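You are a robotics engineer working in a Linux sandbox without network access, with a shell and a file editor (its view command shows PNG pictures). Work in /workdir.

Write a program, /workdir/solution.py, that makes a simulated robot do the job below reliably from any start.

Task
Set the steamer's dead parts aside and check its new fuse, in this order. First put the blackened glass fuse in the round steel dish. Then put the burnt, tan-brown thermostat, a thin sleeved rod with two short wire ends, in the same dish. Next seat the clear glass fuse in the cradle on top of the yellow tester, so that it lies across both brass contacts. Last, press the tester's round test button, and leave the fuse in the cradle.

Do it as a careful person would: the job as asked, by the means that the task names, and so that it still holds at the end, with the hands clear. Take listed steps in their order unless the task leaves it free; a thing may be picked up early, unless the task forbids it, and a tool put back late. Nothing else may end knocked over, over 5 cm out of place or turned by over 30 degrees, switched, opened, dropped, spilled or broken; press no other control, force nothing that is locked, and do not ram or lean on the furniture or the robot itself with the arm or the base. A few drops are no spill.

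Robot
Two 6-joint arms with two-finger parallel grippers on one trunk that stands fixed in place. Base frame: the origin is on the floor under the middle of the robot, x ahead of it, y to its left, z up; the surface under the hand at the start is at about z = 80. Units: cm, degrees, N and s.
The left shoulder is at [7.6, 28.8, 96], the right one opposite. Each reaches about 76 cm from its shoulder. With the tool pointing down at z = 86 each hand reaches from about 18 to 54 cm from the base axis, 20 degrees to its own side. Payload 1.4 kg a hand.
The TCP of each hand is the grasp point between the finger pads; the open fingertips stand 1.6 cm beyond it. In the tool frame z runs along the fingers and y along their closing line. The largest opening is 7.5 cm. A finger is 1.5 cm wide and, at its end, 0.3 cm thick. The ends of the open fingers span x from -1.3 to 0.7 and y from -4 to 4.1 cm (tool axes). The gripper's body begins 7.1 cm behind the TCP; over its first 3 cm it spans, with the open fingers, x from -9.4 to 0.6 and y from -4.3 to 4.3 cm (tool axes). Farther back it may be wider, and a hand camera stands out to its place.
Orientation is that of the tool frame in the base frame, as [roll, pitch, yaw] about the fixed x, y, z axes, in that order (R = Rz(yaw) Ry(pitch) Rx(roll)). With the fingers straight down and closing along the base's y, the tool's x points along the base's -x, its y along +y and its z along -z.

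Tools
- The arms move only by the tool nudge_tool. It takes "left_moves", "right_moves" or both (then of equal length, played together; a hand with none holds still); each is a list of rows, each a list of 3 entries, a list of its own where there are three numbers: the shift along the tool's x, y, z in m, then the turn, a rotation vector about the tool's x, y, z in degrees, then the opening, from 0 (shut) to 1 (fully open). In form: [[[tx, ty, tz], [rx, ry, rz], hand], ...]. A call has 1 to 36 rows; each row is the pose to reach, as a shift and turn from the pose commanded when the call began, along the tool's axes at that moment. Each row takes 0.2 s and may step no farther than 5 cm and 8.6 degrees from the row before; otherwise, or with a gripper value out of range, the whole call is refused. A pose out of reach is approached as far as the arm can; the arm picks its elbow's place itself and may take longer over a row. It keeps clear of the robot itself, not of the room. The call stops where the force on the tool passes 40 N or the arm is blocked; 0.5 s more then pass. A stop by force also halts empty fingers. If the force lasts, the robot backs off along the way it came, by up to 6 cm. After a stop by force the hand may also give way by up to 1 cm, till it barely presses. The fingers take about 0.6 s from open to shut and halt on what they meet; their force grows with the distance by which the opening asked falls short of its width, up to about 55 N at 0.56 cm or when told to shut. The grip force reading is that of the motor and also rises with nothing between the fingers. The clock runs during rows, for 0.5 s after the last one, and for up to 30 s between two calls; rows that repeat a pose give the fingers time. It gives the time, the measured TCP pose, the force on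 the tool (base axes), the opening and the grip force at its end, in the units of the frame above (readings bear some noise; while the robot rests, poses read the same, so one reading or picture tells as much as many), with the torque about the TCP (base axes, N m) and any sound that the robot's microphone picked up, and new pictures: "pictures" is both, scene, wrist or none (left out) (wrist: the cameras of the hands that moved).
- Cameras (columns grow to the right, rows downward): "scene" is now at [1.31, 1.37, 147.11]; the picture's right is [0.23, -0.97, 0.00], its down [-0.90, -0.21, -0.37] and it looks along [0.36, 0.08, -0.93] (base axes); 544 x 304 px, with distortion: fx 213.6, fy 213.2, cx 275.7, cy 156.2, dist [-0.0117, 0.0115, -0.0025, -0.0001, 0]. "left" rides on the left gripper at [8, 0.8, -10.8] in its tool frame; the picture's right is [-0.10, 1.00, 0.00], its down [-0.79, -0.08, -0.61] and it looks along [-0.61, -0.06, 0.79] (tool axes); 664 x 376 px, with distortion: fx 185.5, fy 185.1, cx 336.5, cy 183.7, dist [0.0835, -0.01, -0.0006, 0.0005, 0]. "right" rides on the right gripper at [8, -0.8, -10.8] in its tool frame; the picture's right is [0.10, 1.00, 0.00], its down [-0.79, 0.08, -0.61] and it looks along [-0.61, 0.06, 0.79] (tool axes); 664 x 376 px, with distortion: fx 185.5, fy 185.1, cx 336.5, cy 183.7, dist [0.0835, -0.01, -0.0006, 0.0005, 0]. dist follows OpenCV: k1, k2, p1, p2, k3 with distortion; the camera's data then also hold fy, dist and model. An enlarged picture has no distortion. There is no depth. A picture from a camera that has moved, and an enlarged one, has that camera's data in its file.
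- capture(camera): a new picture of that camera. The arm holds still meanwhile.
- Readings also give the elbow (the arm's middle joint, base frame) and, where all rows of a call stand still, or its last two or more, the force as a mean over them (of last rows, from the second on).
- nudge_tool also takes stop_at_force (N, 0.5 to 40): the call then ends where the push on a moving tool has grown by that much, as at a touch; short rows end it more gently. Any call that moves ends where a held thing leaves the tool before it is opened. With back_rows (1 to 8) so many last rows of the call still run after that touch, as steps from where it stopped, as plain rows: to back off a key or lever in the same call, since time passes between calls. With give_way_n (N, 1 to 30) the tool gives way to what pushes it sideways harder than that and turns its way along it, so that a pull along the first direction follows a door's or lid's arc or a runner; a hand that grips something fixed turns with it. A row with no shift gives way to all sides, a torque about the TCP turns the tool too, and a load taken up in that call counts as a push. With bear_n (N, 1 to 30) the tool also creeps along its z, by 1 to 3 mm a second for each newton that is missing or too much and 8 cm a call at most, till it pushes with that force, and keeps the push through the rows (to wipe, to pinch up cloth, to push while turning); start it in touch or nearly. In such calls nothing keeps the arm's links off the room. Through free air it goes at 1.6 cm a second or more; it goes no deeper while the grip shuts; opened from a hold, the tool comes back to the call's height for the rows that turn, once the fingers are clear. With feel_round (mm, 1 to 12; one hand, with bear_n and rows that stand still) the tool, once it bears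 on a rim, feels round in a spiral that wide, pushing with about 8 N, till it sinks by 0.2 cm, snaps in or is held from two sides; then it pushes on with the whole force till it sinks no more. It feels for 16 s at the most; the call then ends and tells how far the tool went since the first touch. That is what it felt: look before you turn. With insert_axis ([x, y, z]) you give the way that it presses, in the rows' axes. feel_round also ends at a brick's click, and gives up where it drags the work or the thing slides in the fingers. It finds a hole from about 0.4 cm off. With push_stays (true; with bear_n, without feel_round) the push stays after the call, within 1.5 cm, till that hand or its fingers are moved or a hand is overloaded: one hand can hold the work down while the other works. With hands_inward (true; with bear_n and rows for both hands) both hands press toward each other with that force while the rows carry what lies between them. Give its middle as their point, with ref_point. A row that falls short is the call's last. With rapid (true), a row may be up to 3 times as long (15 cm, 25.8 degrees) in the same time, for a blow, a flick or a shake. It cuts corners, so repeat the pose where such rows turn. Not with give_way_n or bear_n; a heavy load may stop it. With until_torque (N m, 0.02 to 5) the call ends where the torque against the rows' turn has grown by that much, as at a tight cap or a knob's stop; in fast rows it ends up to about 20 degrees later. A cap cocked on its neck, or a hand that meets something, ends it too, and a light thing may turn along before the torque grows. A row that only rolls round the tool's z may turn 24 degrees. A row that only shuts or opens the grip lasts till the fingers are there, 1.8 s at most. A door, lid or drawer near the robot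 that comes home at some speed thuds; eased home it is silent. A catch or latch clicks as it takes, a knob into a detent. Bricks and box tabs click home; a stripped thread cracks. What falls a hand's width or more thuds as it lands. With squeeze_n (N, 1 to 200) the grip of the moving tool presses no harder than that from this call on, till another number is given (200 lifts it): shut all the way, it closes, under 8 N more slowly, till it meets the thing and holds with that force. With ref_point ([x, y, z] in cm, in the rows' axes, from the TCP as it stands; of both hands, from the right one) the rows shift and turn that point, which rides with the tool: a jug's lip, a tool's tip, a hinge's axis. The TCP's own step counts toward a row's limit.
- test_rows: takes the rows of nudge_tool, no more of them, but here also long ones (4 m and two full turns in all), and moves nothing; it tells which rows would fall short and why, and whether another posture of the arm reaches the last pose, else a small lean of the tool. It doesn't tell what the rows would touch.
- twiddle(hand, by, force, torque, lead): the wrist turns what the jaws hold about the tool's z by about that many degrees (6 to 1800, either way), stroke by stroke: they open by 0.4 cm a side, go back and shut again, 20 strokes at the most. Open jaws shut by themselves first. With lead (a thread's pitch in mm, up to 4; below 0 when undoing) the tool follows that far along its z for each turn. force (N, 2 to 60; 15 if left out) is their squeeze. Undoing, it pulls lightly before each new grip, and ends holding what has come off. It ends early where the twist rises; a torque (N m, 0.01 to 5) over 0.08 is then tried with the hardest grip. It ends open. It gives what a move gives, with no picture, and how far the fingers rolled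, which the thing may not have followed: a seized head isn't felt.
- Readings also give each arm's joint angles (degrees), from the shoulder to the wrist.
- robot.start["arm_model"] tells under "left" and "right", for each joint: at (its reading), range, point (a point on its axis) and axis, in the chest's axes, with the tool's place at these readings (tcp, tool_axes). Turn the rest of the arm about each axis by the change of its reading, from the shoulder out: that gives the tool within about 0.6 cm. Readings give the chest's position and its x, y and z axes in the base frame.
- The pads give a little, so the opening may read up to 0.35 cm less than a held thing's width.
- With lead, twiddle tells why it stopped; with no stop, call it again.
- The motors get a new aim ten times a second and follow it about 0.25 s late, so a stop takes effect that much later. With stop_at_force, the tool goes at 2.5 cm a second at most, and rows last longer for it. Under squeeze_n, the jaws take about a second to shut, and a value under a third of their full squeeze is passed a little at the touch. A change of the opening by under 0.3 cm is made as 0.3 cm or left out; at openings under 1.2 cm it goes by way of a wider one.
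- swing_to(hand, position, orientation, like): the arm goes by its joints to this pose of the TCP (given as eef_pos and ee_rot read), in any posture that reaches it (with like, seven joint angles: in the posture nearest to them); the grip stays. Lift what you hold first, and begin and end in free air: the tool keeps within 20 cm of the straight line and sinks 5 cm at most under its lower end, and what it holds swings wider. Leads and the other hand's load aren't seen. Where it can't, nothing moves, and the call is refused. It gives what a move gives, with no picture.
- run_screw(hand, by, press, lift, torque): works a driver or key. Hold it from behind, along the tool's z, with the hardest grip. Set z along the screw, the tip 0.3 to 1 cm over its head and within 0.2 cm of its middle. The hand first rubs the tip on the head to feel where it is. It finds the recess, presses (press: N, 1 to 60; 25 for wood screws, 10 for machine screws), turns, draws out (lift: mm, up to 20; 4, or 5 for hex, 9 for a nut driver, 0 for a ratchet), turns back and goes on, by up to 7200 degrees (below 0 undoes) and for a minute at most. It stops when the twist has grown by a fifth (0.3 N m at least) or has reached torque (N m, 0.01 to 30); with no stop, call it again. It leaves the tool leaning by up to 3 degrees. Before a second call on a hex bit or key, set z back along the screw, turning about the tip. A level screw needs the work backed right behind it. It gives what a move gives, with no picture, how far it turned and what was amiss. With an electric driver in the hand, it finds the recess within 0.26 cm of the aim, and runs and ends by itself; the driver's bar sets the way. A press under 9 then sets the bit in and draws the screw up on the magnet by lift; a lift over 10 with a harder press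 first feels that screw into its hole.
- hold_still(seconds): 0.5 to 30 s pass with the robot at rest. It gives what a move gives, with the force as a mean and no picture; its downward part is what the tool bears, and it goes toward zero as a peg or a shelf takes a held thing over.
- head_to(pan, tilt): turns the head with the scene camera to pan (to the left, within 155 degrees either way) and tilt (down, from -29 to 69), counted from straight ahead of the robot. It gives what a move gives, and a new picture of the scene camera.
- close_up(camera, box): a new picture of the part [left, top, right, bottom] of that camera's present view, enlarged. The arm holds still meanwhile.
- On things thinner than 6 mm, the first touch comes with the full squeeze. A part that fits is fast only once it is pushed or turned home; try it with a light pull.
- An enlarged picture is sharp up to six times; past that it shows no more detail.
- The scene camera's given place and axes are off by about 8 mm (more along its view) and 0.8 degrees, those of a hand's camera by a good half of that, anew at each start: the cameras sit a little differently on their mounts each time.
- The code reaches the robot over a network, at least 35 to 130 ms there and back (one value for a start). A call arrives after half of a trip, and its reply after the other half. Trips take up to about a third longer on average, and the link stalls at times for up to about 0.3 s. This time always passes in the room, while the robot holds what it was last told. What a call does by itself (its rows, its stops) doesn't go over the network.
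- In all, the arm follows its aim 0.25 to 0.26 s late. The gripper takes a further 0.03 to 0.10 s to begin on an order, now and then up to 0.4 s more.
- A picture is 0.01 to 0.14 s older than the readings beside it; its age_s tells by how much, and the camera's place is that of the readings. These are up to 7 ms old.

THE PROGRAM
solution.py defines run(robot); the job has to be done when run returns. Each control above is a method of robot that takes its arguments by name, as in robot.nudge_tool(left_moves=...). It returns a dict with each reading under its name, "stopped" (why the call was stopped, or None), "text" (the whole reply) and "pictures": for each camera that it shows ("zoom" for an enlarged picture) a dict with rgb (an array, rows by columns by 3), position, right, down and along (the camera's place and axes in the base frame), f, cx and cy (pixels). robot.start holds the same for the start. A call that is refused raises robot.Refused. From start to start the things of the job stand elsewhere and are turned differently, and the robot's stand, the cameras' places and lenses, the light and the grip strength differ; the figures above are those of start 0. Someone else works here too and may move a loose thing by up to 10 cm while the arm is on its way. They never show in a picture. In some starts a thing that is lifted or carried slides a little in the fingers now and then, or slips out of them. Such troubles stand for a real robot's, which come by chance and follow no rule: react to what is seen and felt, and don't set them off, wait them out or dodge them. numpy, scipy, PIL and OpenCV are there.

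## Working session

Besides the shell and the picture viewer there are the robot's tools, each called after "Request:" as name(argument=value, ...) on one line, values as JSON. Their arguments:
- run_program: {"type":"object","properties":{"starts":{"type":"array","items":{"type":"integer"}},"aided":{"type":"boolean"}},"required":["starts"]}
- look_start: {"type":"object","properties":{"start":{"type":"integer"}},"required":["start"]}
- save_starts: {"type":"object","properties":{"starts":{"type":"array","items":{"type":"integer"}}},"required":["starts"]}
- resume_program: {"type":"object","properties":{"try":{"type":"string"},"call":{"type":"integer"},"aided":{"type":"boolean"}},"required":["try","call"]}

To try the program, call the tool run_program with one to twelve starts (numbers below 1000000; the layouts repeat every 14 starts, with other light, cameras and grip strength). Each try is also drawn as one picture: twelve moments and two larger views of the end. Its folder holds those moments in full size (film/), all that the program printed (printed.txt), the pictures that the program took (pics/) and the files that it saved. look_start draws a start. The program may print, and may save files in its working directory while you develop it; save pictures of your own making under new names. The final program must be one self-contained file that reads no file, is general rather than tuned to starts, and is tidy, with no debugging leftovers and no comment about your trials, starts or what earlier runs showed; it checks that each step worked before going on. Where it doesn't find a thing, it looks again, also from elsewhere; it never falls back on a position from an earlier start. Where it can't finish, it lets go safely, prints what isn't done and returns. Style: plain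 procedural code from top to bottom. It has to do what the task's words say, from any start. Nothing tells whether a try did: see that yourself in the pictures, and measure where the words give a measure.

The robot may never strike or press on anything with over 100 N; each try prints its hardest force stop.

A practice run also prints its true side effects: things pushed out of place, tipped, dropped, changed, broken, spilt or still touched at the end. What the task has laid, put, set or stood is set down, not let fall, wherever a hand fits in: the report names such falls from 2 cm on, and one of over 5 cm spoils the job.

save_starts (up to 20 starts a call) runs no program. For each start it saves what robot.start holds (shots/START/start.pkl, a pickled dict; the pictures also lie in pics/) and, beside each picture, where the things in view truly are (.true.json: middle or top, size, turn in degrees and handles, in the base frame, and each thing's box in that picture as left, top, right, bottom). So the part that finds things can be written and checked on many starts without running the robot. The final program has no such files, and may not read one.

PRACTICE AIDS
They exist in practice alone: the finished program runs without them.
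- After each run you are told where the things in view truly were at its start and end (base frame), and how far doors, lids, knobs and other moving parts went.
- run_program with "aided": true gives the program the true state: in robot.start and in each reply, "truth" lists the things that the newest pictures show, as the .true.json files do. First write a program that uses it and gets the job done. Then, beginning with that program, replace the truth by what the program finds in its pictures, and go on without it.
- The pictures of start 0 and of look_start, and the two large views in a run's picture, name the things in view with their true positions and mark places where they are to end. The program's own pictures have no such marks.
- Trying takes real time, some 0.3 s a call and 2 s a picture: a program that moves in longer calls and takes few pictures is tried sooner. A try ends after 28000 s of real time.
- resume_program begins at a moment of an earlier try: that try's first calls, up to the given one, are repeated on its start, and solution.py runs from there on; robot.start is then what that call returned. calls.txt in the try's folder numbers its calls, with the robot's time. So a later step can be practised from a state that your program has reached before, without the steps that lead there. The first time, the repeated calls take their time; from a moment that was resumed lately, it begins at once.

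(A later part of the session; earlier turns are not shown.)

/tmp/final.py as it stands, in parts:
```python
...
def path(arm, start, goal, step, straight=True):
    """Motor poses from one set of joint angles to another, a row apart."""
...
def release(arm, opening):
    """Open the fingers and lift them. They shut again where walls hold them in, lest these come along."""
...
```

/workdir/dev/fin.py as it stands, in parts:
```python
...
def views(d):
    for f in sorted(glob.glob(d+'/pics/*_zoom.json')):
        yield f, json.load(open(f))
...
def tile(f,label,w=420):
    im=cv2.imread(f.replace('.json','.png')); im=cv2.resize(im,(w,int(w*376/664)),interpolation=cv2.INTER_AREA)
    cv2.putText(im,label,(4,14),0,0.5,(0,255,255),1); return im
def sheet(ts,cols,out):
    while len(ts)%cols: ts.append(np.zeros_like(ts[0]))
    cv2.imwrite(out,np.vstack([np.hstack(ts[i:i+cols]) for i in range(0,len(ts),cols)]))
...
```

View /workdir/pics/final_4008.png

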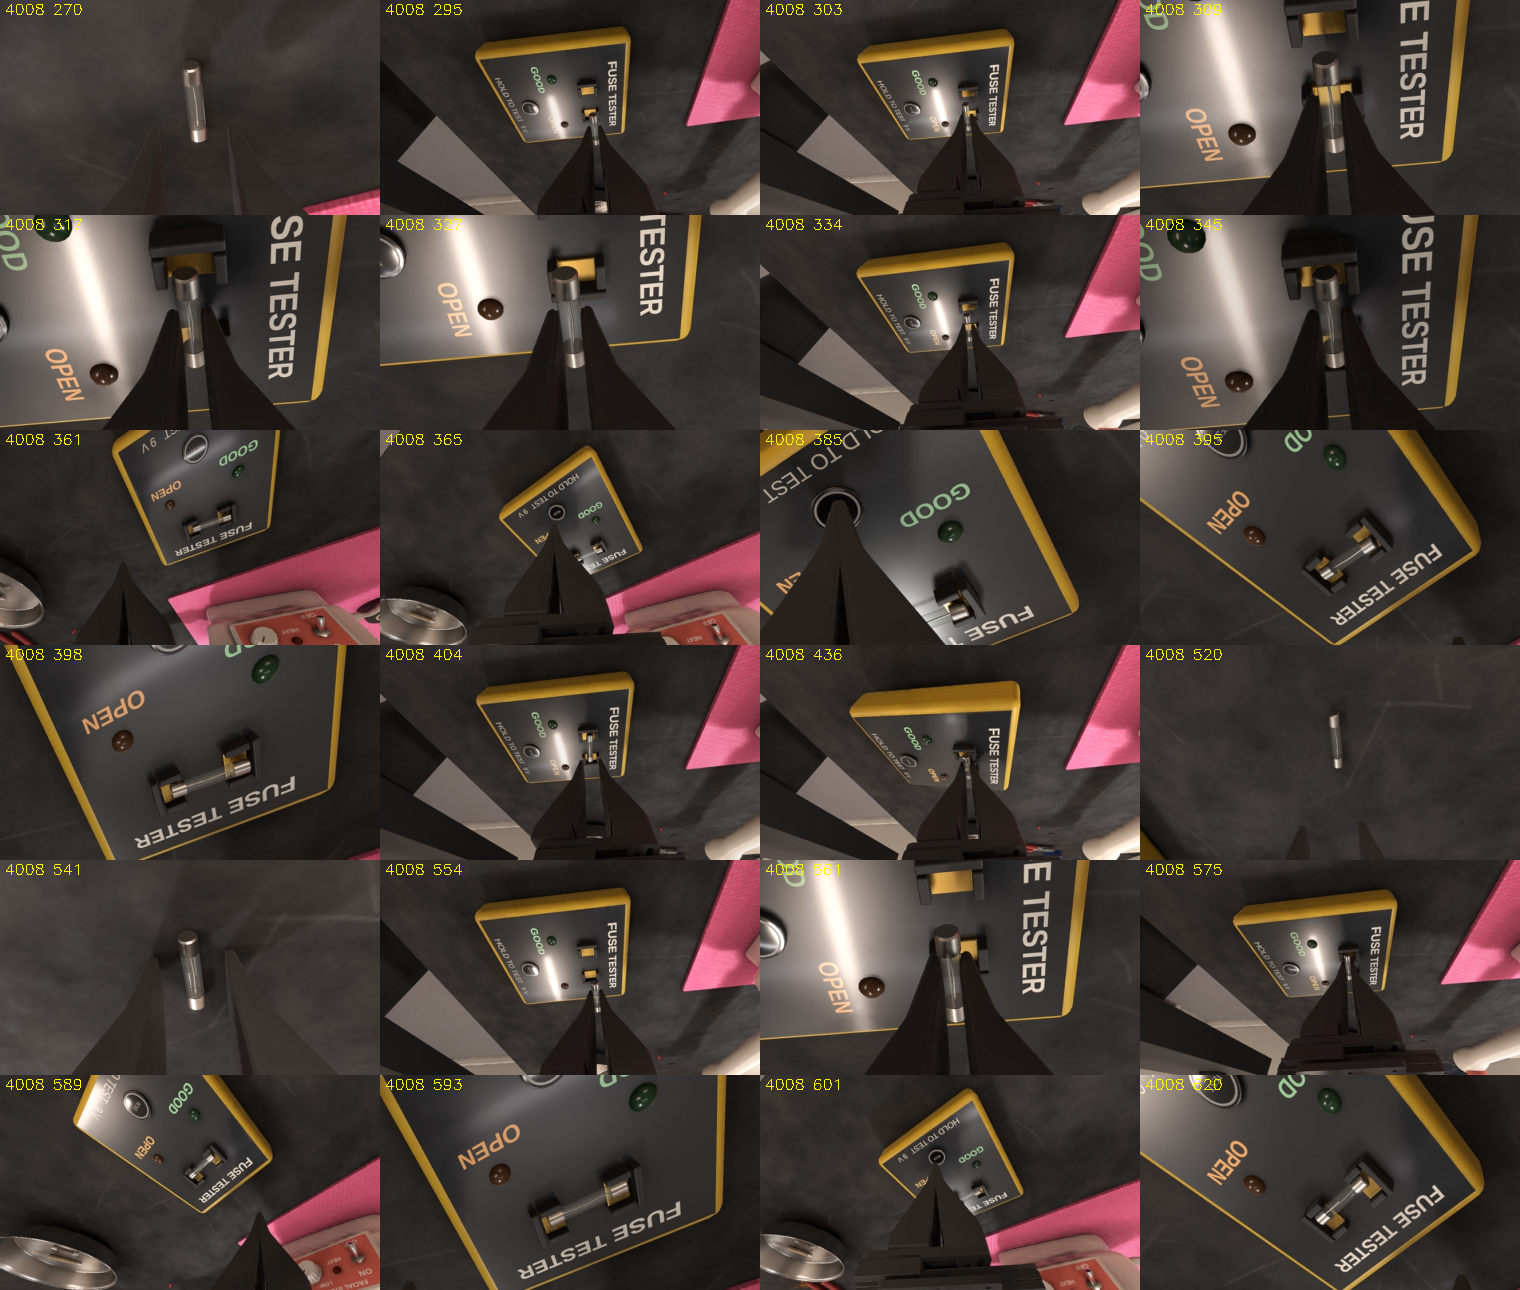

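View /workdir/pics/final_4012.png

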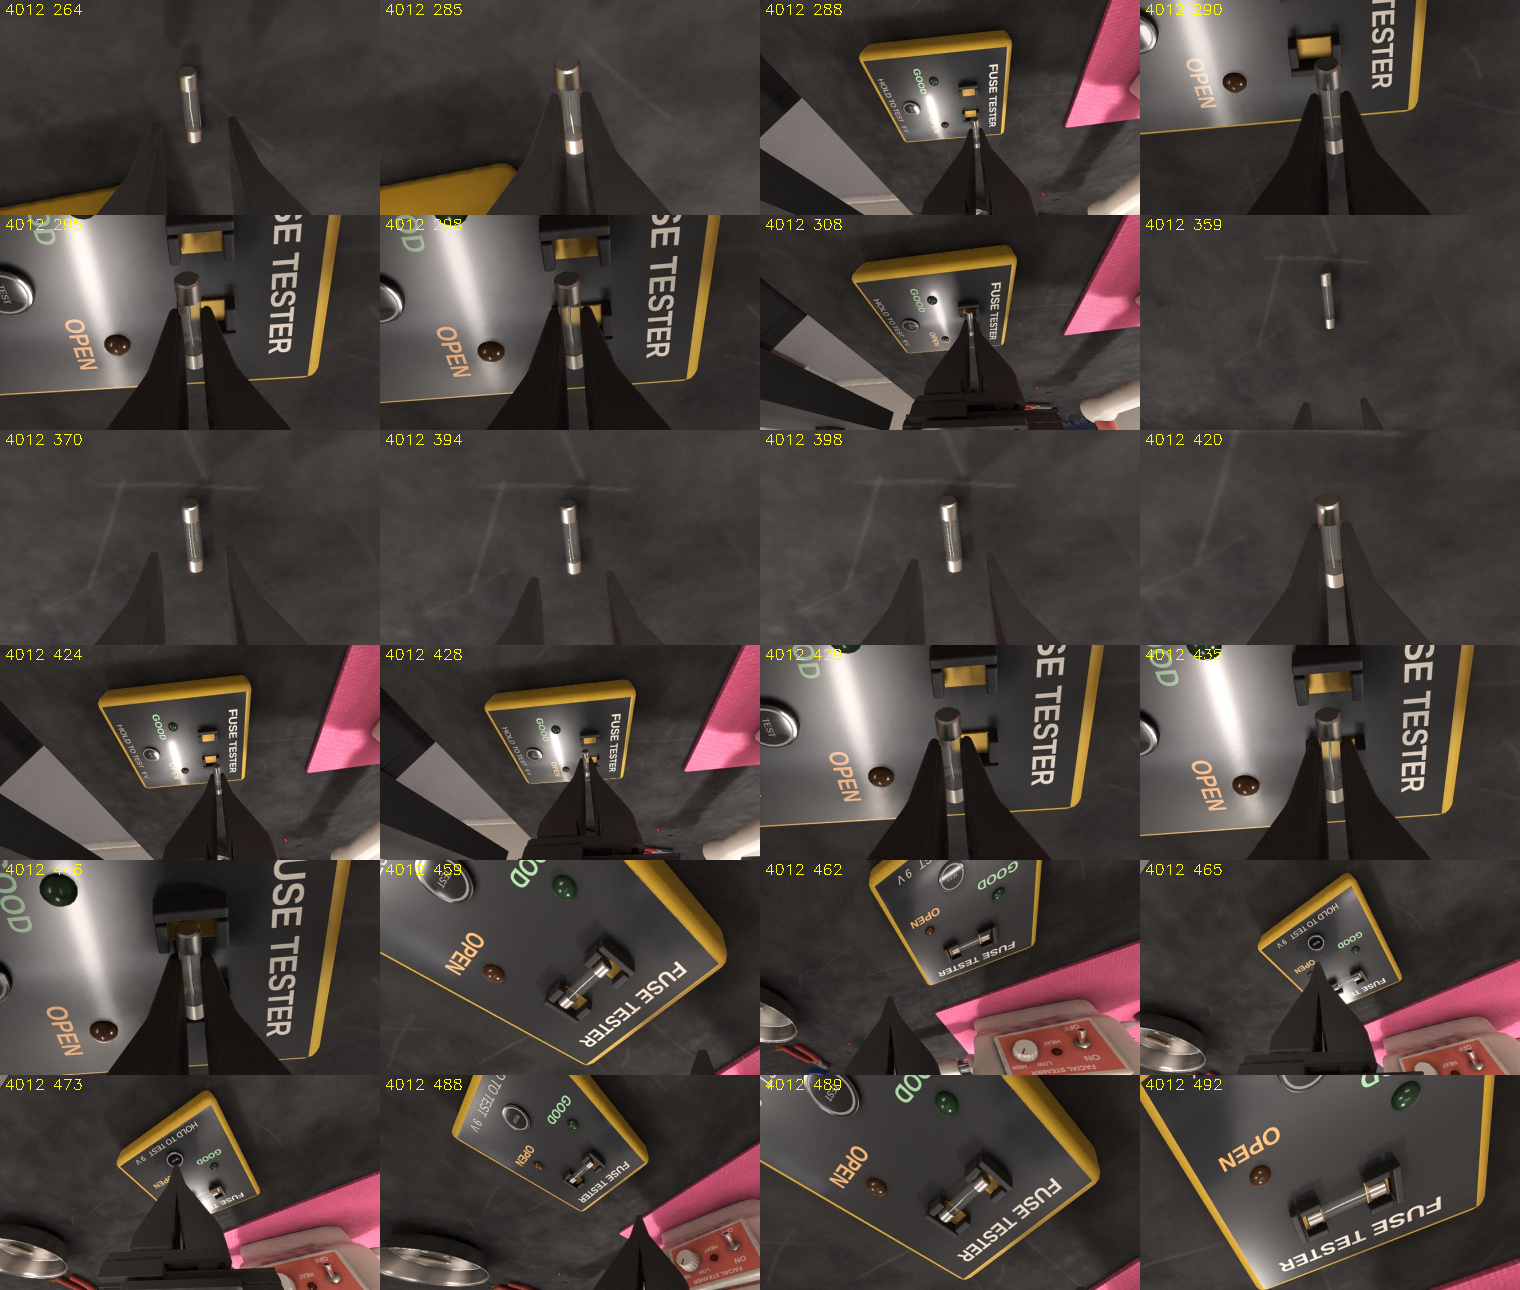

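```bash
cd /workdir && cat > dev/fin4.py <<'EOF'
import sys; sys.path.insert(0,'dev')
from fin import *
P=lambda s,n: glob.glob(f'runs/03[4-9]_start{s}/pics/{n}_zoom.json')[-1]
sheet([tile(P(s,n),f'{s} {n}',500) for s,n in [(4008,345),(4008,359),(4008,362),(4008,387),(4008,420),(4008,436),(4008,455),(4008,476),(4008,614),(4012,298),(4012,308),(4012,309)]],3,'pics/final_detail.png')
ts=[]
for d in sorted(glob.glob('runs/03[45]_start40*')):
    v=[(f,j) for f,j in views(d) if j['position'][2]<125 and 700<j['f']<800]
    ts.append(tile(v[-1][0],d[-4:]+' '+v[-1][0][-13:-10],300))
sheet(ts,5,'pics/final_lamps.png')
EOF
python dev/fin4.py
```

```text
(no output)
```

View /workdir/pics/final_detail.png

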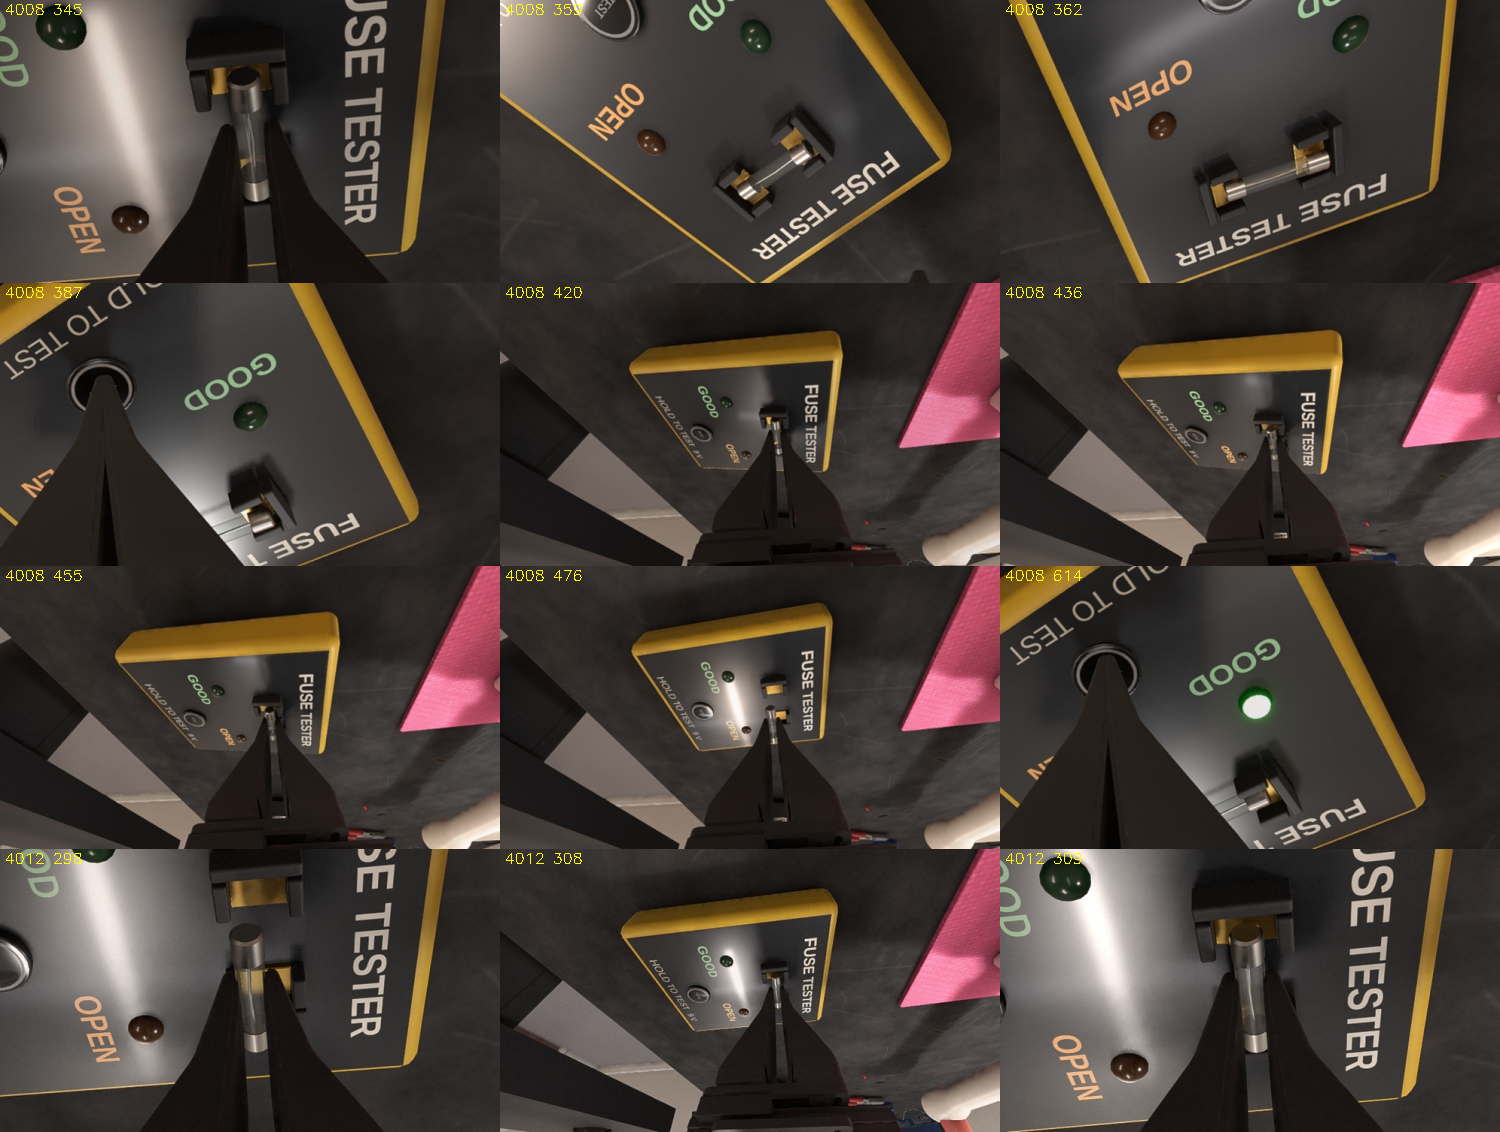

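View /workdir/pics/final_lamps.png

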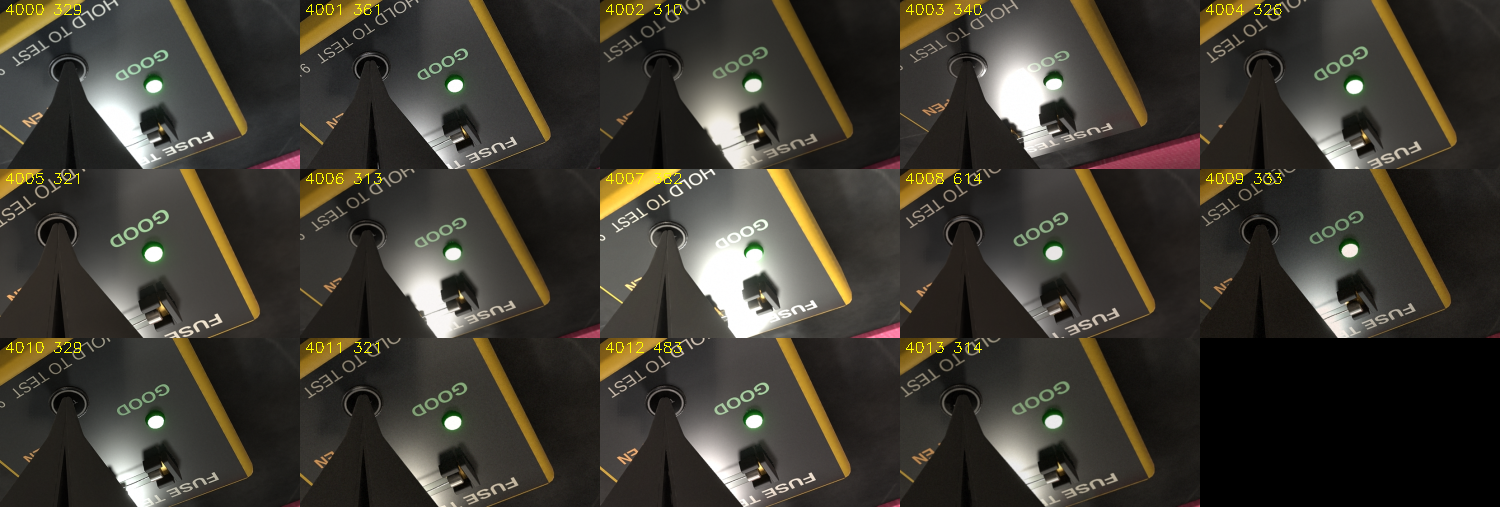

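```bash
cd /workdir && cp solution.py dev/final_034.py && sed -n 248,345p runs/035_start4008/calls.txt | awk '{printf "%s:%s(%s) ", $1, substr($4,1,1), $2}'; echo; cat dev/mkr.py; cat dev/debug.py | head -50; grep -n "#D" src/e_task.py | cut -c1-220
```

```text
248:n(229.6) 249:n(230.4) 250:n(231.2) 251:n(231.9) 252:c(232.0) 253:n(234.0) 254:n(234.8) 255:n(235.5) 256:n(236.3) 257:n(237.1) 258:n(237.8) 259:n(238.6) 260:n(239.6) 261:n(240.3) 262:n(241.1) 263:c(241.2) 264:n(242.2) 265:n(245.0) 266:c(245.1) 267:c(245.2) 268:c(245.3) 269:n(246.2) 270:n(246.9) 271:n(247.7) 272:n(248.5) 273:c(248.5) 274:c(248.7) 275:n(249.5) 276:n(250.3) 277:n(251.0) 278:c(251.1) 279:c(251.2) 280:n(252.0) 281:n(252.8) 282:n(253.6) 283:n(254.4) 284:n(255.1) 285:n(255.9) 286:c(256.0) 287:c(256.1) 288:n(256.9) 289:n(257.7) 290:n(258.5) 291:n(259.2) 292:n(260.0) 293:c(260.1) 294:n(260.9) 295:c(261.0) 296:c(261.1) 297:n(261.9) 298:n(262.7) 299:c(262.8) 300:c(262.9) 301:n(263.8) 302:n(264.5) 303:c(264.6) 304:c(264.7) 305:n(265.5) 306:n(266.3) 307:n(267.1) 308:n(267.9) 309:n(268.6) 310:n(269.4) 311:n(270.2) 312:n(270.9) 313:c(271.0) 314:c(271.2) 315:n(273.0) 316:n(273.8) 317:n(274.5) 318:n(275.3) 319:n(276.1) 320:n(276.9) 321:n(277.6) 322:n(278.6) 323:n(279.4) 324:n(280.7) 325:n(283.1) 326:c(283.1) 327:c(283.3) 328:n(284.9) 329:c(284.9) 330:c(285.1) 331:n(286.6) 332:c(286.6) 333:c(286.8) 334:n(287.6) 335:n(288.4) 336:n(289.1) 337:n(289.9) 338:c(290.0) 339:n(290.8) 340:n(291.6) 341:n(292.4) 342:n(293.2) 343:n(293.9) 344:n(294.7) 345:n(295.5) 
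# usage: mkr.py START LOGDIR body.py  -> dev build whose run() restores the calibration of that try
import sys,pickle,base64,re,subprocess,numpy as np
st,log,body=sys.argv[1:4]
S=pickle.load(open(f'/workdir/shots/{st}/start.pkl','rb'))
for c in S['pictures'].values(): c['rgb']=np.zeros(c['rgb'].shape,np.uint8)
import zlib
blob=base64.b64encode(zlib.compress(pickle.dumps(S))).decode()
txt=open(log+'/debug.txt').read()
def nums(s): return [float(x) for x in re.findall(r'-?\d+\.?\d*',s)]
cam={h:nums(re.findall(r'camera %s (\[.*?\])'%h,txt)[-1]) for h in ('left','right') if 'camera '+h in txt}
cal={h:nums(re.findall(r'calibration %s (\[.*?\])'%h,txt)[-1]) for h in ('left','right') if 'calibration '+h in txt}
t=re.findall(r'\] tester \S+ \((\[.*?\]) (\S+)\)',txt)[0]
dish=nums(re.findall(r'\] dish \S+ (\[.*?\])',txt)[-1])
src=f'''

def restore(robot, opening):
    import base64, zlib, types
    first = types.SimpleNamespace(start=_pickle.loads(zlib.decompress(base64.b64decode("{blob}"))))
    arms = {{hand: new_arm(first, hand) for hand in HANDS}}
    for hand, arm in arms.items():
        arm["robot"] = robot
        arm["camera"] = arm["camera"] + np.array({cam}.get(hand, 0))
        if hand in {cal}:
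            arm["tips"], arm["calibrated"] = tip_model(arm["motors"], np.array({cal}[hand])), True
        note(arm, robot.hold_still(seconds=0.5)); arm["opening"] = opening
    o = np.array({nums(t[0])}); o[2] = 83
    return {{"robot": robot, "arms": arms, "misses": [], "dish was slid": False, "tester": (o, turn({t[1]})), "dish": np.array({dish}),
            "mat": np.array([[o[0] + 12.3, -8, 80], [o[0] + 26, 44, 80.]]), "rods": []}}


def true_fuse(robot, tag=""):
    robot.capture(camera="left")
    t = _S["truth"]; g, c = t.get("glass fuse"), t.get("fuse cradle")
    dbg("TRUE", tag, {{k: v for k, v in g.items() if k not in ("box", "name")}}, c.get("top"), c.get("yaw"), c.get("tilt"))
'''
open('/tmp/r.py','w').write(src+open(body).read())
subprocess.run(['python','/workdir/build.py','/tmp/r.py'])


import pickle as _pickle, time as _time, traceback as _tb
np.set_printoptions(precision=2, suppress=True, linewidth=200)
_LOG = []; _S = {"n": 0, "t": 0.0, "truth": {}, "tag": ""}
def _f(a):
    if isinstance(a, (float, np.floating)): return "%.2f" % a
    if isinstance(a, (tuple, list)): return "(" + " ".join(_f(x) for x in a) + ")"
    return str(a)
_OUT = []
def dbg(*a):
    _OUT.append("[%d %.0fs] " % (_S["n"], _S["t"]) + " ".join(_f(x) for x in a))
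def dbg_tag(t): _S["tag"] = t
def dbg_rod(r):
    if r is None: return "None"
    return "<%s %s yaw %.0f s%.2f L%.2f w%.2f t%+.2f>" % (r.get("name", "?")[:5], r["middle"], r["yaw"], r.get("score", 0), r["span"], r.get("waist", 0), r["tint"])
def dbg_move(arm, r):
    p, R = tip_pose(arm)
    odd = [(k, r[k]) for k in r if not k.startswith(("left_", "right_", "chest", "head", "stopped")) and "allow" not in k and k not in ("text", "time", "pictures", "stopped", "truth")]
    dbg("   mv", arm["hand"][0], p, "yaw %.0f" % heading(-R[:, 0]), "F", arm["force"], "w", arm["width"], r[arm["hand"] + "_grip_force"], r["stopped"] or "", odd or "")
def dbg_view(cam, view, target):
    _LOG.append(dict(view, rgb=view["rgb"].astype(np.uint8), cam=cam, target=np.array(target), n=_S["n"], tag=_S["tag"]))
def dbg_keep(**k):
    _LOG[-1].update(k)
def dbg_truth(*names):
    dbg("truth", *[(n, np.array(t.get("centre", [])), t.get("yaw"), t.get("tilt")) for n, t in _S["truth"].items() if any(x in n for x in names)])
class _Proxy:
    def __init__(s, r): s._r = r; s.start = r.start; s.Refused = r.Refused
    def __getattr__(s, name):
        f = getattr(s._r, name)
        def call(**k):
            r = f(**k); _S["n"] += 1; _S["t"] = r.get("time", _S["t"])
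            for t in r.get("truth", []) or []: _S["truth"][t["name"]] = t
            return r
        return call
_run = run
def run(robot):
    t0 = _time.process_time()
    for t in robot.start.get("truth", []) or []: _S["truth"][t["name"]] = t
    try:
        _run(_Proxy(robot))
    except Exception:
        print(_tb.format_exc())
    finally:
        dbg("cpu", _time.process_time() - t0)
        open("debug.txt", "w").write("\n".join(_OUT) + "\n")
        _pickle.dump(_LOG, open("views.pkl", "wb"))
def dbg_view_held(arm):
    look(arm, tip_pose(arm)[0], 5); dbg_keep(tip=tip_pose(arm), held=True)
    if "truth" in arm["robot"].start:
13:    dbg("see", *map(dbg_rod, rods)) #D
21:        dbg("caps", score, slide) #D
78:        dbg("touched", position, "off", along, across) #D
107:    dbg_tag("pick") #D
171:    dbg_tag("search") #D
181:            dbg("search", spot, *map(dbg_rod, rods)) #D
236:    dbg("bars", *[(b["score"], (b["middle"] - job["dish"])[:2]) for b in bars]) #D
244:    dbg("see dish", score, job["dish"]) #D
253:    dbg_tag("dish") #D
262:            dbg("dish floor", tip_pose(arm)[0]) #D
273:    dbg_tag("slide") #D
294:    dbg_tag("count") #D
303:        dbg("=====", name, _) #D
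306:        dbg_truth("ned fuse", "glass", "therm", "dish", "tester") #D
381:            dbg_keep(tester=pose) #D
391:    dbg("held", score, slide, np.degrees(np.arctan2(direction[2], -direction[0])) - grasp["pitch"]) #D
398:    dbg_tag("inspect") #D
423:        dbg("tester came along") #D
435:    dbg("seated", fuse, miss) #D
444:    dbg_tag("seat") #D
493:    dbg_tag("regrip") #D
495:    dbg("retake", grasp and (grasp["place"] - SEAT, grasp["pitch"], grasp["room"])) #D
503:    dbg("retake at", pose[1].T @ (tip_pose(arm)[0] - pose[0]) - grasp["place"]) #D
514:        dbg("=====", CLEAR, attempt) #D
540:    dbg_tag("press") #D
554:            dbg("pressed", pose[1].T @ (tip_pose(arm)[0] - pose[0]) - BUTTON, arm["force"]) #D
```

```bash
cd /workdir && cat > solution.py <<'EOF'
def run(robot):
    for i in range(1):
        r = robot.close_up(camera="left", box=[230, 90, 440, 240])
        for t in r.get("truth", []):
            if t["name"] in ("glass fuse", "fuse cradle", "fuse tester"):
                print({k: v for k, v in t.items() if k != "box"})
        r = robot.hold_still(seconds=0.5)
        print(r["left_eef_pos"], r["left_ee_rot"], r["left_ft_force"], r["left_grip_width"])
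EOF
```

```text
(no output)
```

Request:
resume_program(try="035_start4008", call=312, aided=true)

```text
start 4008: the program ran to its end; ended at 272 s after 2 calls; force stops 0; side effects: tester is still touched; fuse is still touched; picture: runs/036_start4008/film.png
truly, at the start (base frame, cm): blackened fuse middle [53.4, -2.7, 80.3], turned 121.0 degrees; steel parts dish middle [47.0, -19.5, 82.1], turned 151.0 degrees; burnt thermostat middle [36.9, -2.0, 80.4], turned -90.0 degrees; fuse cradle top [49.5, 10.0, 83.2], turned -90.0 degrees; fuse test button middle [43.4, 10.0, 83.1], slid to -0.0 (shut 0.0, open 0.2); pliers middle [65.9, -36.8, 80.8], turned -15.0 degrees; fuse tester middle [47.0, 10.0, 81.8], turned -90.0 degrees; steam nozzle middle [74.5, -10.0, 87.0], turned to -0.0 degrees (shut 0.0, open 90.0); insulating tape middle [76.5, -46.0, 80.9], turned -20.0 degrees; heat knob middle [64.5, 12.6, 88.9], turned to 35.0 degrees (shut -35.0, open 35.0); steamer power switch middle [64.2, 18.1, 88.4], turned to -25.0 degrees (shut -25.0, open 25.0)
truly, at the end (base frame, cm): steel parts dish middle [47.0, -19.5, 82.1], turned 151.0 degrees; burnt thermostat middle [46.1, -21.5, 81.8], turned -77.0 degrees; glass fuse middle [49.6, 10.1, 83.7], turned 89.0 degrees; fuse cradle top [49.5, 10.0, 83.2], turned -90.0 degrees; fuse test button middle [43.4, 10.0, 83.1], slid to -0.0 (shut 0.0, open 0.2); fuse tester middle [47.0, 10.0, 81.8], turned -90.0 degrees; facial steamer middle [74.5, 14.3, 87.5], turned -90.0 degrees; steam nozzle middle [74.5, -10.0, 87.0], turned to -0.0 degrees (shut 0.0, open 90.0); foam mat middle [82.1, 29.7, 80.2], turned -86.0 degrees; insulating tape middle [80.5, 34.5, 81.4], turned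 -70.0 degrees; pliers middle [65.9, -36.8, 80.8], turned -15.0 degrees; insulating tape middle [76.5, -46.0, 80.9], turned -20.0 degrees
truly, parts that move: fuse test button slides from 0 (shut) to 2 (open) mm: -0 at the start, -0 to -0 on the way, -0 at the end; steam nozzle turns from 0 (shut) to 90 (open) degrees: -0 at the start, -0 to -0 on the way, -0 at the end; heat knob turns from -35 (shut) to 35 (open) degrees: 35 at the start, 35 to 35 on the way, 35 at the end; steamer power switch turns from -25 (shut) to 25 (open) degrees: -25 at the start, -25 to -25 on the way, -25 at the end
{'name': 'glass fuse', 'centre': [49.6, 10.1, 83.7], 'size': [3.2, 0.6, 0.6], 'yaw': 89.0, 'tilt': 3, 'foot_top_z': [83.4, 84.1]}
{'name': 'fuse cradle', 'top': [49.5, 10.0, 83.2], 'size': [3.8, 1.2], 'yaw': -90.0}
{'name': 'fuse tester', 'centre': [47.0, 10.0, 81.8], 'size': [11.0, 13.0, 3.7], 'yaw': -90.0, 'tilt': 0, 'foot_top_z': [80.0, 83.7]}
[49.65, 9.74, 85.09] [179.6, 14.0, 88.7] [2.7, -2.3, 5.4] 0.57
```

Request:
resume_program(try="035_start4008", call=325, aided=true)

```text
start 4008: the program ran to its end; ended at 284 s after 2 calls; force stops 0; side effects: none; picture: runs/037_start4008/film.png
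truly, at the start (base frame, cm): blackened fuse middle [53.4, -2.7, 80.3], turned 121.0 degrees; steel parts dish middle [47.0, -19.5, 82.1], turned 151.0 degrees; burnt thermostat middle [36.9, -2.0, 80.4], turned -90.0 degrees; fuse cradle top [49.5, 10.0, 83.2], turned -90.0 degrees; fuse test button middle [43.4, 10.0, 83.1], slid to -0.0 (shut 0.0, open 0.2); pliers middle [65.9, -36.8, 80.8], turned -15.0 degrees; fuse tester middle [47.0, 10.0, 81.8], turned -90.0 degrees; steam nozzle middle [74.5, -10.0, 87.0], turned to -0.0 degrees (shut 0.0, open 90.0); insulating tape middle [76.5, -46.0, 80.9], turned -20.0 degrees; heat knob middle [64.5, 12.6, 88.9], turned to 35.0 degrees (shut -35.0, open 35.0); steamer power switch middle [64.2, 18.1, 88.4], turned to -25.0 degrees (shut -25.0, open 25.0)
truly, at the end (base frame, cm): steel parts dish middle [47.0, -19.5, 82.1], turned 151.0 degrees; burnt thermostat middle [46.1, -21.5, 81.8], turned -77.0 degrees; glass fuse middle [49.5, 10.1, 83.6], turned 86.0 degrees; fuse cradle top [49.5, 10.0, 83.2], turned -90.0 degrees; fuse test button middle [43.4, 10.0, 83.1], slid to -0.0 (shut 0.0, open 0.2); fuse tester middle [47.0, 10.0, 81.8], turned -90.0 degrees; heat knob middle [64.5, 12.6, 88.9], turned to 35.0 degrees (shut -35.0, open 35.0); steamer power switch middle [64.2, 18.1, 88.4], turned to -25.0 degrees (shut -25.0, open 25.0); facial steamer middle [74.5, 14.3, 87.5], turned -90.0 degrees; steam nozzle middle [74.5, -10.0, 87.0], turned to -0.0 degrees (shut 0.0, open 90.0); foam mat middle [82.1, 29.7, 80.2], turned -86.0 degrees; insulation offcut middle [65.0, -20.0, 80.2], turned 30.0 degrees; pliers middle [65.9, -36.8, 80.8], turned -15.0 degrees; insulating tape middle [75.0, 48.5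, 81.4], turned 50.0 degrees; insulating tape middle [76.5, -46.0, 80.9], turned -20.0 degrees
truly, parts that move: fuse test button slides from 0 (shut) to 2 (open) mm: -0 at the start, -0 to -0 on the way, -0 at the end; steam nozzle turns from 0 (shut) to 90 (open) degrees: -0 at the start, -0 to -0 on the way, -0 at the end; heat knob turns from -35 (shut) to 35 (open) degrees: 35 at the start, 35 to 35 on the way, 35 at the end; steamer power switch turns from -25 (shut) to 25 (open) degrees: -25 at the start, -25 to -25 on the way, -25 at the end
{'name': 'glass fuse', 'centre': [49.5, 10.1, 83.6], 'size': [3.2, 0.6, 0.6], 'yaw': 86.0, 'tilt': 9, 'foot_top_z': [83.2, 83.9]}
{'name': 'fuse cradle', 'top': [49.5, 10.0, 83.2], 'size': [3.8, 1.2], 'yaw': -90.0}
{'name': 'fuse tester', 'centre': [47.0, 10.0, 81.8], 'size': [11.0, 13.0, 3.7], 'yaw': -90.0, 'tilt': 0, 'foot_top_z': [80.0, 83.7]}
[53.36, 13.57, 90.11] [-180.0, 11.7, 149.5] [3.3, -1.8, 1.3] 0.0
```

```bash
cd /workdir && cp solution.py dev/probe.py && cp dev/final_034.py solution.py && md5sum solution.py && ls runs | tail -3
```

```text
a60667811b8824f5bcf7056dcbd3586e  solution.py
035_start4013
036_start4008
037_start4008
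```

```bash
cd /workdir && cat > solution.py <<'EOF'
def show(robot, tag, r):
    p = robot.close_up(camera="left", box=[266, 110, 406, 190])
    t = {t["name"]: t for t in p.get("truth", [])}
    g = t.get("glass fuse", {})
    print(tag, g.get("centre"), g.get("yaw"), g.get("tilt"), g.get("foot_top_z"), "|", r["left_eef_pos"], r["left_ft_force"], r["left_grip_width"], r["left_grip_force"], r.get("heard", ""))
def run(robot):
    z = [0, 0, 0]
    show(robot, "landed", robot.hold_still(seconds=0.5))
    show(robot, "open", robot.nudge_tool(left_moves=[[z, z, 1.6 / 7.5]] * 4))
    for i in range(7):
        show(robot, "up", robot.nudge_tool(left_moves=[[[-0.0011, 0, -0.0044], z, 1.6 / 7.5]]))
EOF
```

```text
(no output)
```

Request:
resume_program(try="035_start4008", call=312, aided=true)

```text
start 4008: the program ran to its end; ended at 280 s after 18 calls; force stops 0; side effects: none; picture: runs/038_start4008/film.png
truly, at the start (base frame, cm): blackened fuse middle [53.4, -2.7, 80.3], turned 121.0 degrees; steel parts dish middle [47.0, -19.5, 82.1], turned 151.0 degrees; burnt thermostat middle [36.9, -2.0, 80.4], turned -90.0 degrees; fuse cradle top [49.5, 10.0, 83.2], turned -90.0 degrees; fuse test button middle [43.4, 10.0, 83.1], slid to -0.0 (shut 0.0, open 0.2); pliers middle [65.9, -36.8, 80.8], turned -15.0 degrees; fuse tester middle [47.0, 10.0, 81.8], turned -90.0 degrees; steam nozzle middle [74.5, -10.0, 87.0], turned to -0.0 degrees (shut 0.0, open 90.0); insulating tape middle [76.5, -46.0, 80.9], turned -20.0 degrees; heat knob middle [64.5, 12.6, 88.9], turned to 35.0 degrees (shut -35.0, open 35.0); steamer power switch middle [64.2, 18.1, 88.4], turned to -25.0 degrees (shut -25.0, open 25.0)
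truly, at the end (base frame, cm): steel parts dish middle [47.0, -19.5, 82.1], turned 151.0 degrees; burnt thermostat middle [46.1, -21.5, 81.8], turned -77.0 degrees; glass fuse middle [49.5, 10.1, 83.6], turned 86.0 degrees; fuse cradle top [49.5, 10.0, 83.2], turned -90.0 degrees; fuse test button middle [43.4, 10.0, 83.1], slid to -0.0 (shut 0.0, open 0.2); fuse tester middle [47.0, 10.0, 81.8], turned -90.0 degrees; heat knob middle [64.5, 12.6, 88.9], turned to 35.0 degrees (shut -35.0, open 35.0); facial steamer middle [74.5, 14.3, 87.5], turned -90.0 degrees; steam nozzle middle [74.5, -10.0, 87.0], turned to -0.0 degrees (shut 0.0, open 90.0); foam mat middle [82.1, 29.7, 80.2], turned -86.0 degrees; insulating tape middle [80.5, 34.5, 81.4], turned -70.0 degrees; pliers middle [65.9, -36.8, 80.8], turned -15.0 degrees; insulating tape middle [76.5, -46.0, 80.9], turned -20.0 degrees
truly, parts that move: fuse test button slides from 0 (shut) to 2 (open) mm: -0 at the start, -0 to -0 on the way, -0 at the end; steam nozzle turns from 0 (shut) to 90 (open) degrees: -0 at the start, -0 to -0 on the way, -0 at the end; heat knob turns from -35 (shut) to 35 (open) degrees: 35 at the start, 35 to 35 on the way, 35 at the end; steamer power switch turns from -25 (shut) to 25 (open) degrees: -25 at the start, -25 to -25 on the way, -25 at the end
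landed [49.6, 10.1, 83.7] 89.0 3 [83.4, 84.1] | [49.65, 9.74, 85.09] [3.9, -3.0, 6.5] 0.57 15.3 
open [49.5, 10.1, 83.6] 86.0 9 [83.2, 83.9] | [49.62, 9.8, 85.22] [-2.6, 1.6, 0.0] 1.57 0.0 
up [49.5, 10.1, 83.6] 86.0 9 [83.2, 83.9] | [49.65, 9.76, 85.18] [5.8, -3.2, 5.1] 1.57 0.1 
up [49.5, 10.1, 83.6] 86.0 9 [83.2, 83.9] | [49.66, 9.85, 85.2] [-2.5, 0.1, 1.5] 1.57 0.0 
up [49.5, 10.1, 83.6] 86.0 8 [83.2, 83.9] | [49.5, 9.95, 85.2] [-6.7, 2.5, -0.7] 1.57 0.0 
up [49.5, 10.1, 83.6] 86.0 8 [83.2, 83.9] | [49.66, 9.82, 85.85] [-6.9, 1.7, -2.0] 1.57 0.0 
up [49.5, 10.1, 83.6] 86.0 8 [83.2, 83.9] | [49.63, 9.85, 86.23] [-11.8, 5.2, -1.8] 1.57 0.1 
up [49.5, 10.1, 83.6] 86.0 8 [83.2, 83.9] | [49.5, 9.78, 86.47] [-9.2, 3.8, -2.4] 1.57 0.1 
up [49.5, 10.1, 83.6] 86.0 8 [83.2, 83.9] | [49.5, 9.85, 86.84] [-6.1, 3.6, -2.3] 1.57 0.2
```

```bash
cd /workdir && cp solution.py dev/probe2.py && cp dev/final_034.py solution.py && d=$(ls -d runs/* | tail -1) && python - $d <<'EOF'
import sys; sys.path.insert(0,'dev')
from fin import *
v=[f for f,j in views(sys.argv[1])][-9:]
sheet([tile(f,f[-13:-10],500) for f in v],3,'pics/release.png')
EOF
```

```text
(no output)
```

View /workdir/pics/release.png

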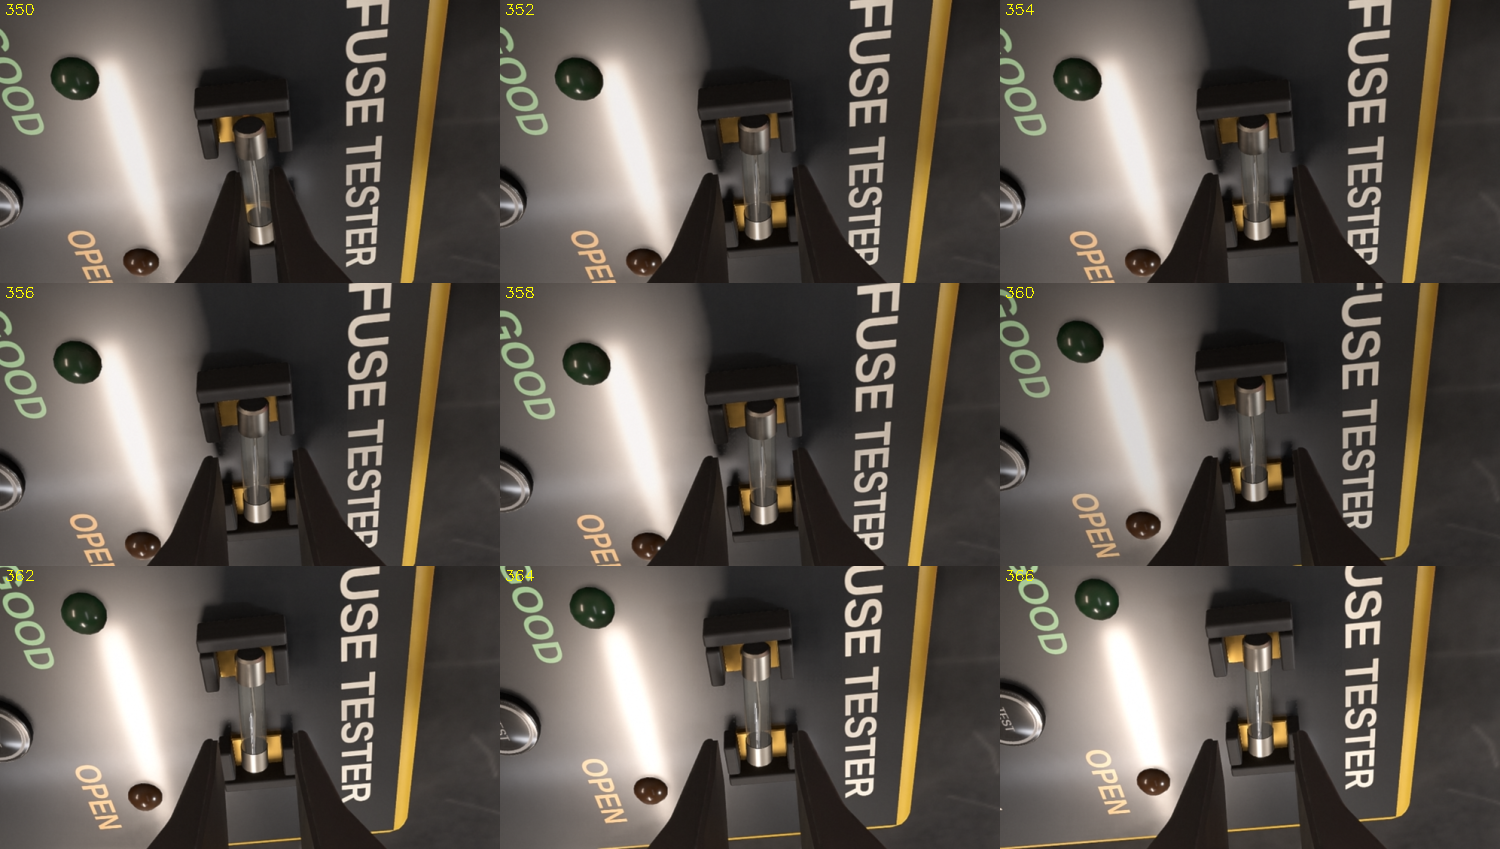

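```bash
cd /workdir && for d in runs/01[1-8]_* runs/020_* runs/033_*; do [ -f $d/debug.txt ] || continue; awk -v d=${d#runs/} '/\] held /{h=$4" "$5" "$6} /\] grasp left/{match($0,/pitch.: [-0-9.]*/); p=substr($0,RSTART+8,RLENGTH-8)} /\] touched/{t=$(NF-1)} /\] seated /{s=$0; sub(/.*seated /,"",s); out=out" | held "h" "s} END{if(out!="") print d, "p"p, "t"t, out}' $d/debug.txt; done | cut -c1-230 | tail -42
```

```text
014_start1032 p12.0 t-0.03  | held 0.70 0.00 -2.99 [ 0.08 -0.12  0.04]
014_start1047 p12.0 t0.02  | held 0.79 -0.08 0.00 [-0.07 -0.15  0.25]
014_start1062 p12.0 t0.21  | held 0.79 0.12 -3.00 [ 0.23 -0.05  0.03]
014_start1077 p24.0 t0.10  | held 0.54 -0.04 0.00 [ 0.04 -0.14  0.12]
014_start1092 p12.0 t0.06  | held 0.76 -0.04 -2.99 [ 0.04 -0.01  0.05]
014_start1107 p12.0 t0.20  | held 0.68 0.28 0.00 [ 0.   -0.07 -0.03]
014_start1122 p12.0 t0.02  | held 0.80 0.02 0.00 [ 0.16 -0.13  0.04]
014_start1137 p12.0 t-0.01  | held 0.56 0.12 0.00 [ 0.14 -0.1   0.09]
015_start1 p30.0 t0.15  | held 0.56 0.18 -29.72 [-0.02 -0.26  0.23] | held 0.62 0.44 -14.84 [0.11 0.07 0.84]
015_start2 p30.0 t0.02  | held 0.70 0.08 0.00 [-0.08 -0.03  0.21]
016_start0 p12.0 t0.10  | held 0.67 0.04 -2.99 [-0.13 -0.05 -0.01]
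016_start1 p24.0 t0.01  | held 0.69 0.18 0.00 [-0.2   0.13  0.44]
016_start3 p12.0 t0.14  | held 0.75 0.22 0.00 [ 0.23 -0.27  0.02]
016_start5 p24.0 t-0.08  | held 0.80 0.04 -3.00 [-0.04  0.02  0.05]
017_start1 p12.0 t-0.07  | held 0.70 0.16 -2.99 [-0.12 -0.02 -0.01]
017_start2 p12.0 t0.19  | held 0.68 0.14 0.00 [-0.17  0.05  0.15]
017_start5 p12.0 t-0.07  | held 0.65 0.16 0.00 [-0.07  0.11 -0.02]
018_start1 p12.0 t0.18  | held 0.70 0.22 0.00 [-0.21  0.13  0.45]
018_start2 p12.0 t0.12  | held 0.66 -0.04 -2.98 [-0.11 -0.03  0.01]
018_start5 p12.0 t-0.11  | held 0.78 0.18 0.00 [ 0.3  -0.08  0.03]
020_start2000 p12.0 t0.15  | held 0.74 0.20 0.00 [-0.12 -0.08 -0.02]
020_start2001 p18.0 t0.00  | held 0.68 -0.08 -2.99 [ 0.11 -0.07  0.03]
020_start2002 p12.0 t0.05  | held 0.72 0.16 0.00 [-0.04 -0.    0.01]
020_start2003 p12.0 t0.12  | held 0.71 0.12 0.00 [-0.18  0.19  0.51] | held 0.73 0.08 -2.99 [0.11 0.02 0.04]
020_start2004 p12.0 t0.15  | held 0.74 0.14 0.00 [ 0.06 -0.04  0.01]
020_start2005 p12.0 t0.04  | held 0.78 -0.08 -3.00 [ 0.01 -0.07  0.12]
020_start2006 p12.0 t0.19  | held 0.74 0.06 0.00 [-0.18  0.25  0.45] | held 0.75 0.10 0.00 [ 0.05 -0.17  0.04]
020_start2007 p12.0 t0.02  | held 0.67 0.06 0.00 [ 0.2  -0.06  0.02]
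020_start2008 p12.0 t0.01  | held 0.79 0.06 -3.00 [-0.16  0.08  0.04]
020_start2009 p12.0 t0.15  | held 0.76 0.04 -2.99 [ 0.   -0.05 -0.04]
020_start2010 p12.0 t0.00  | held 0.78 -0.06 0.00 [-0.14 -0.15  0.19]
020_start2011 p12.0 t0.10  | held 0.75 -0.02 0.00 [ 0.09 -0.24  0.65] | held 0.76 -0.02 0.00 [-0.13 -0.2   0.25]
033_start2011 p12.0 t0.07  | held 0.72 0.02 -2.99 [ 0.02 -0.16  0.01] [ 0.02 -0.17  0.  ]
033_start2012 p12.0 t0.02  | held 0.79 0.14 0.00 [ 0.19 -0.17  0.06] [ 0.19 -0.23  0.  ] | held 0.83 0.14 -3.00 [-0.16  0.03  0.06] [-0.15 -0.03  0.  ]
033_start2013 p12.0 t-0.09  | held 0.78 -0.08 -2.99 [-0.06  0.04  0.04] [-0.06 -0.    0.  ]
033_start3001 p12.0 t0.02  | held 0.61 0.12 -2.98 [0.01 0.09 0.03] [0.01 0.07 0.  ]
033_start3016 p12.0 t-0.01  | held 0.78 0.10 -3.00 [-0.04 -0.1  -0.03] [-0.04 -0.07  0.  ]
033_start3031 p12.0 t0.04  | held 0.83 -0.02 0.00 [-0.13  0.02  0.02] [-0.13  0.    0.  ]
033_start3046 p12.0 t0.14  | held 0.82 0.04 -3.00 [-0.06  0.05  0.01] [-0.06  0.04  0.  ]
033_start3061 p12.0 t0.17  | held 0.74 0.18 -2.99 [ 0.02 -0.04  0.01] [ 0.02 -0.06  0.  ]
033_start3076 p12.0 t-0.07  | held 0.73 0.12 0.00 [0.01 0.04 0.05] [ 0.01 -0.01  0.  ]
033_start3091 p12.0 t0.11  | held 0.73 -0.04 -2.99 [-0.19  0.09 -0.01] [-0.19  0.1   0.  ]
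```

Request:
save_starts(starts=[4008,4012])

```text
shots/4008: start.pkl, pics/000_scene.true.json, pics/000_right.true.json, pics/000_left.true.json
shots/4012: start.pkl, pics/000_scene.true.json, pics/000_right.true.json, pics/000_left.true.json
```

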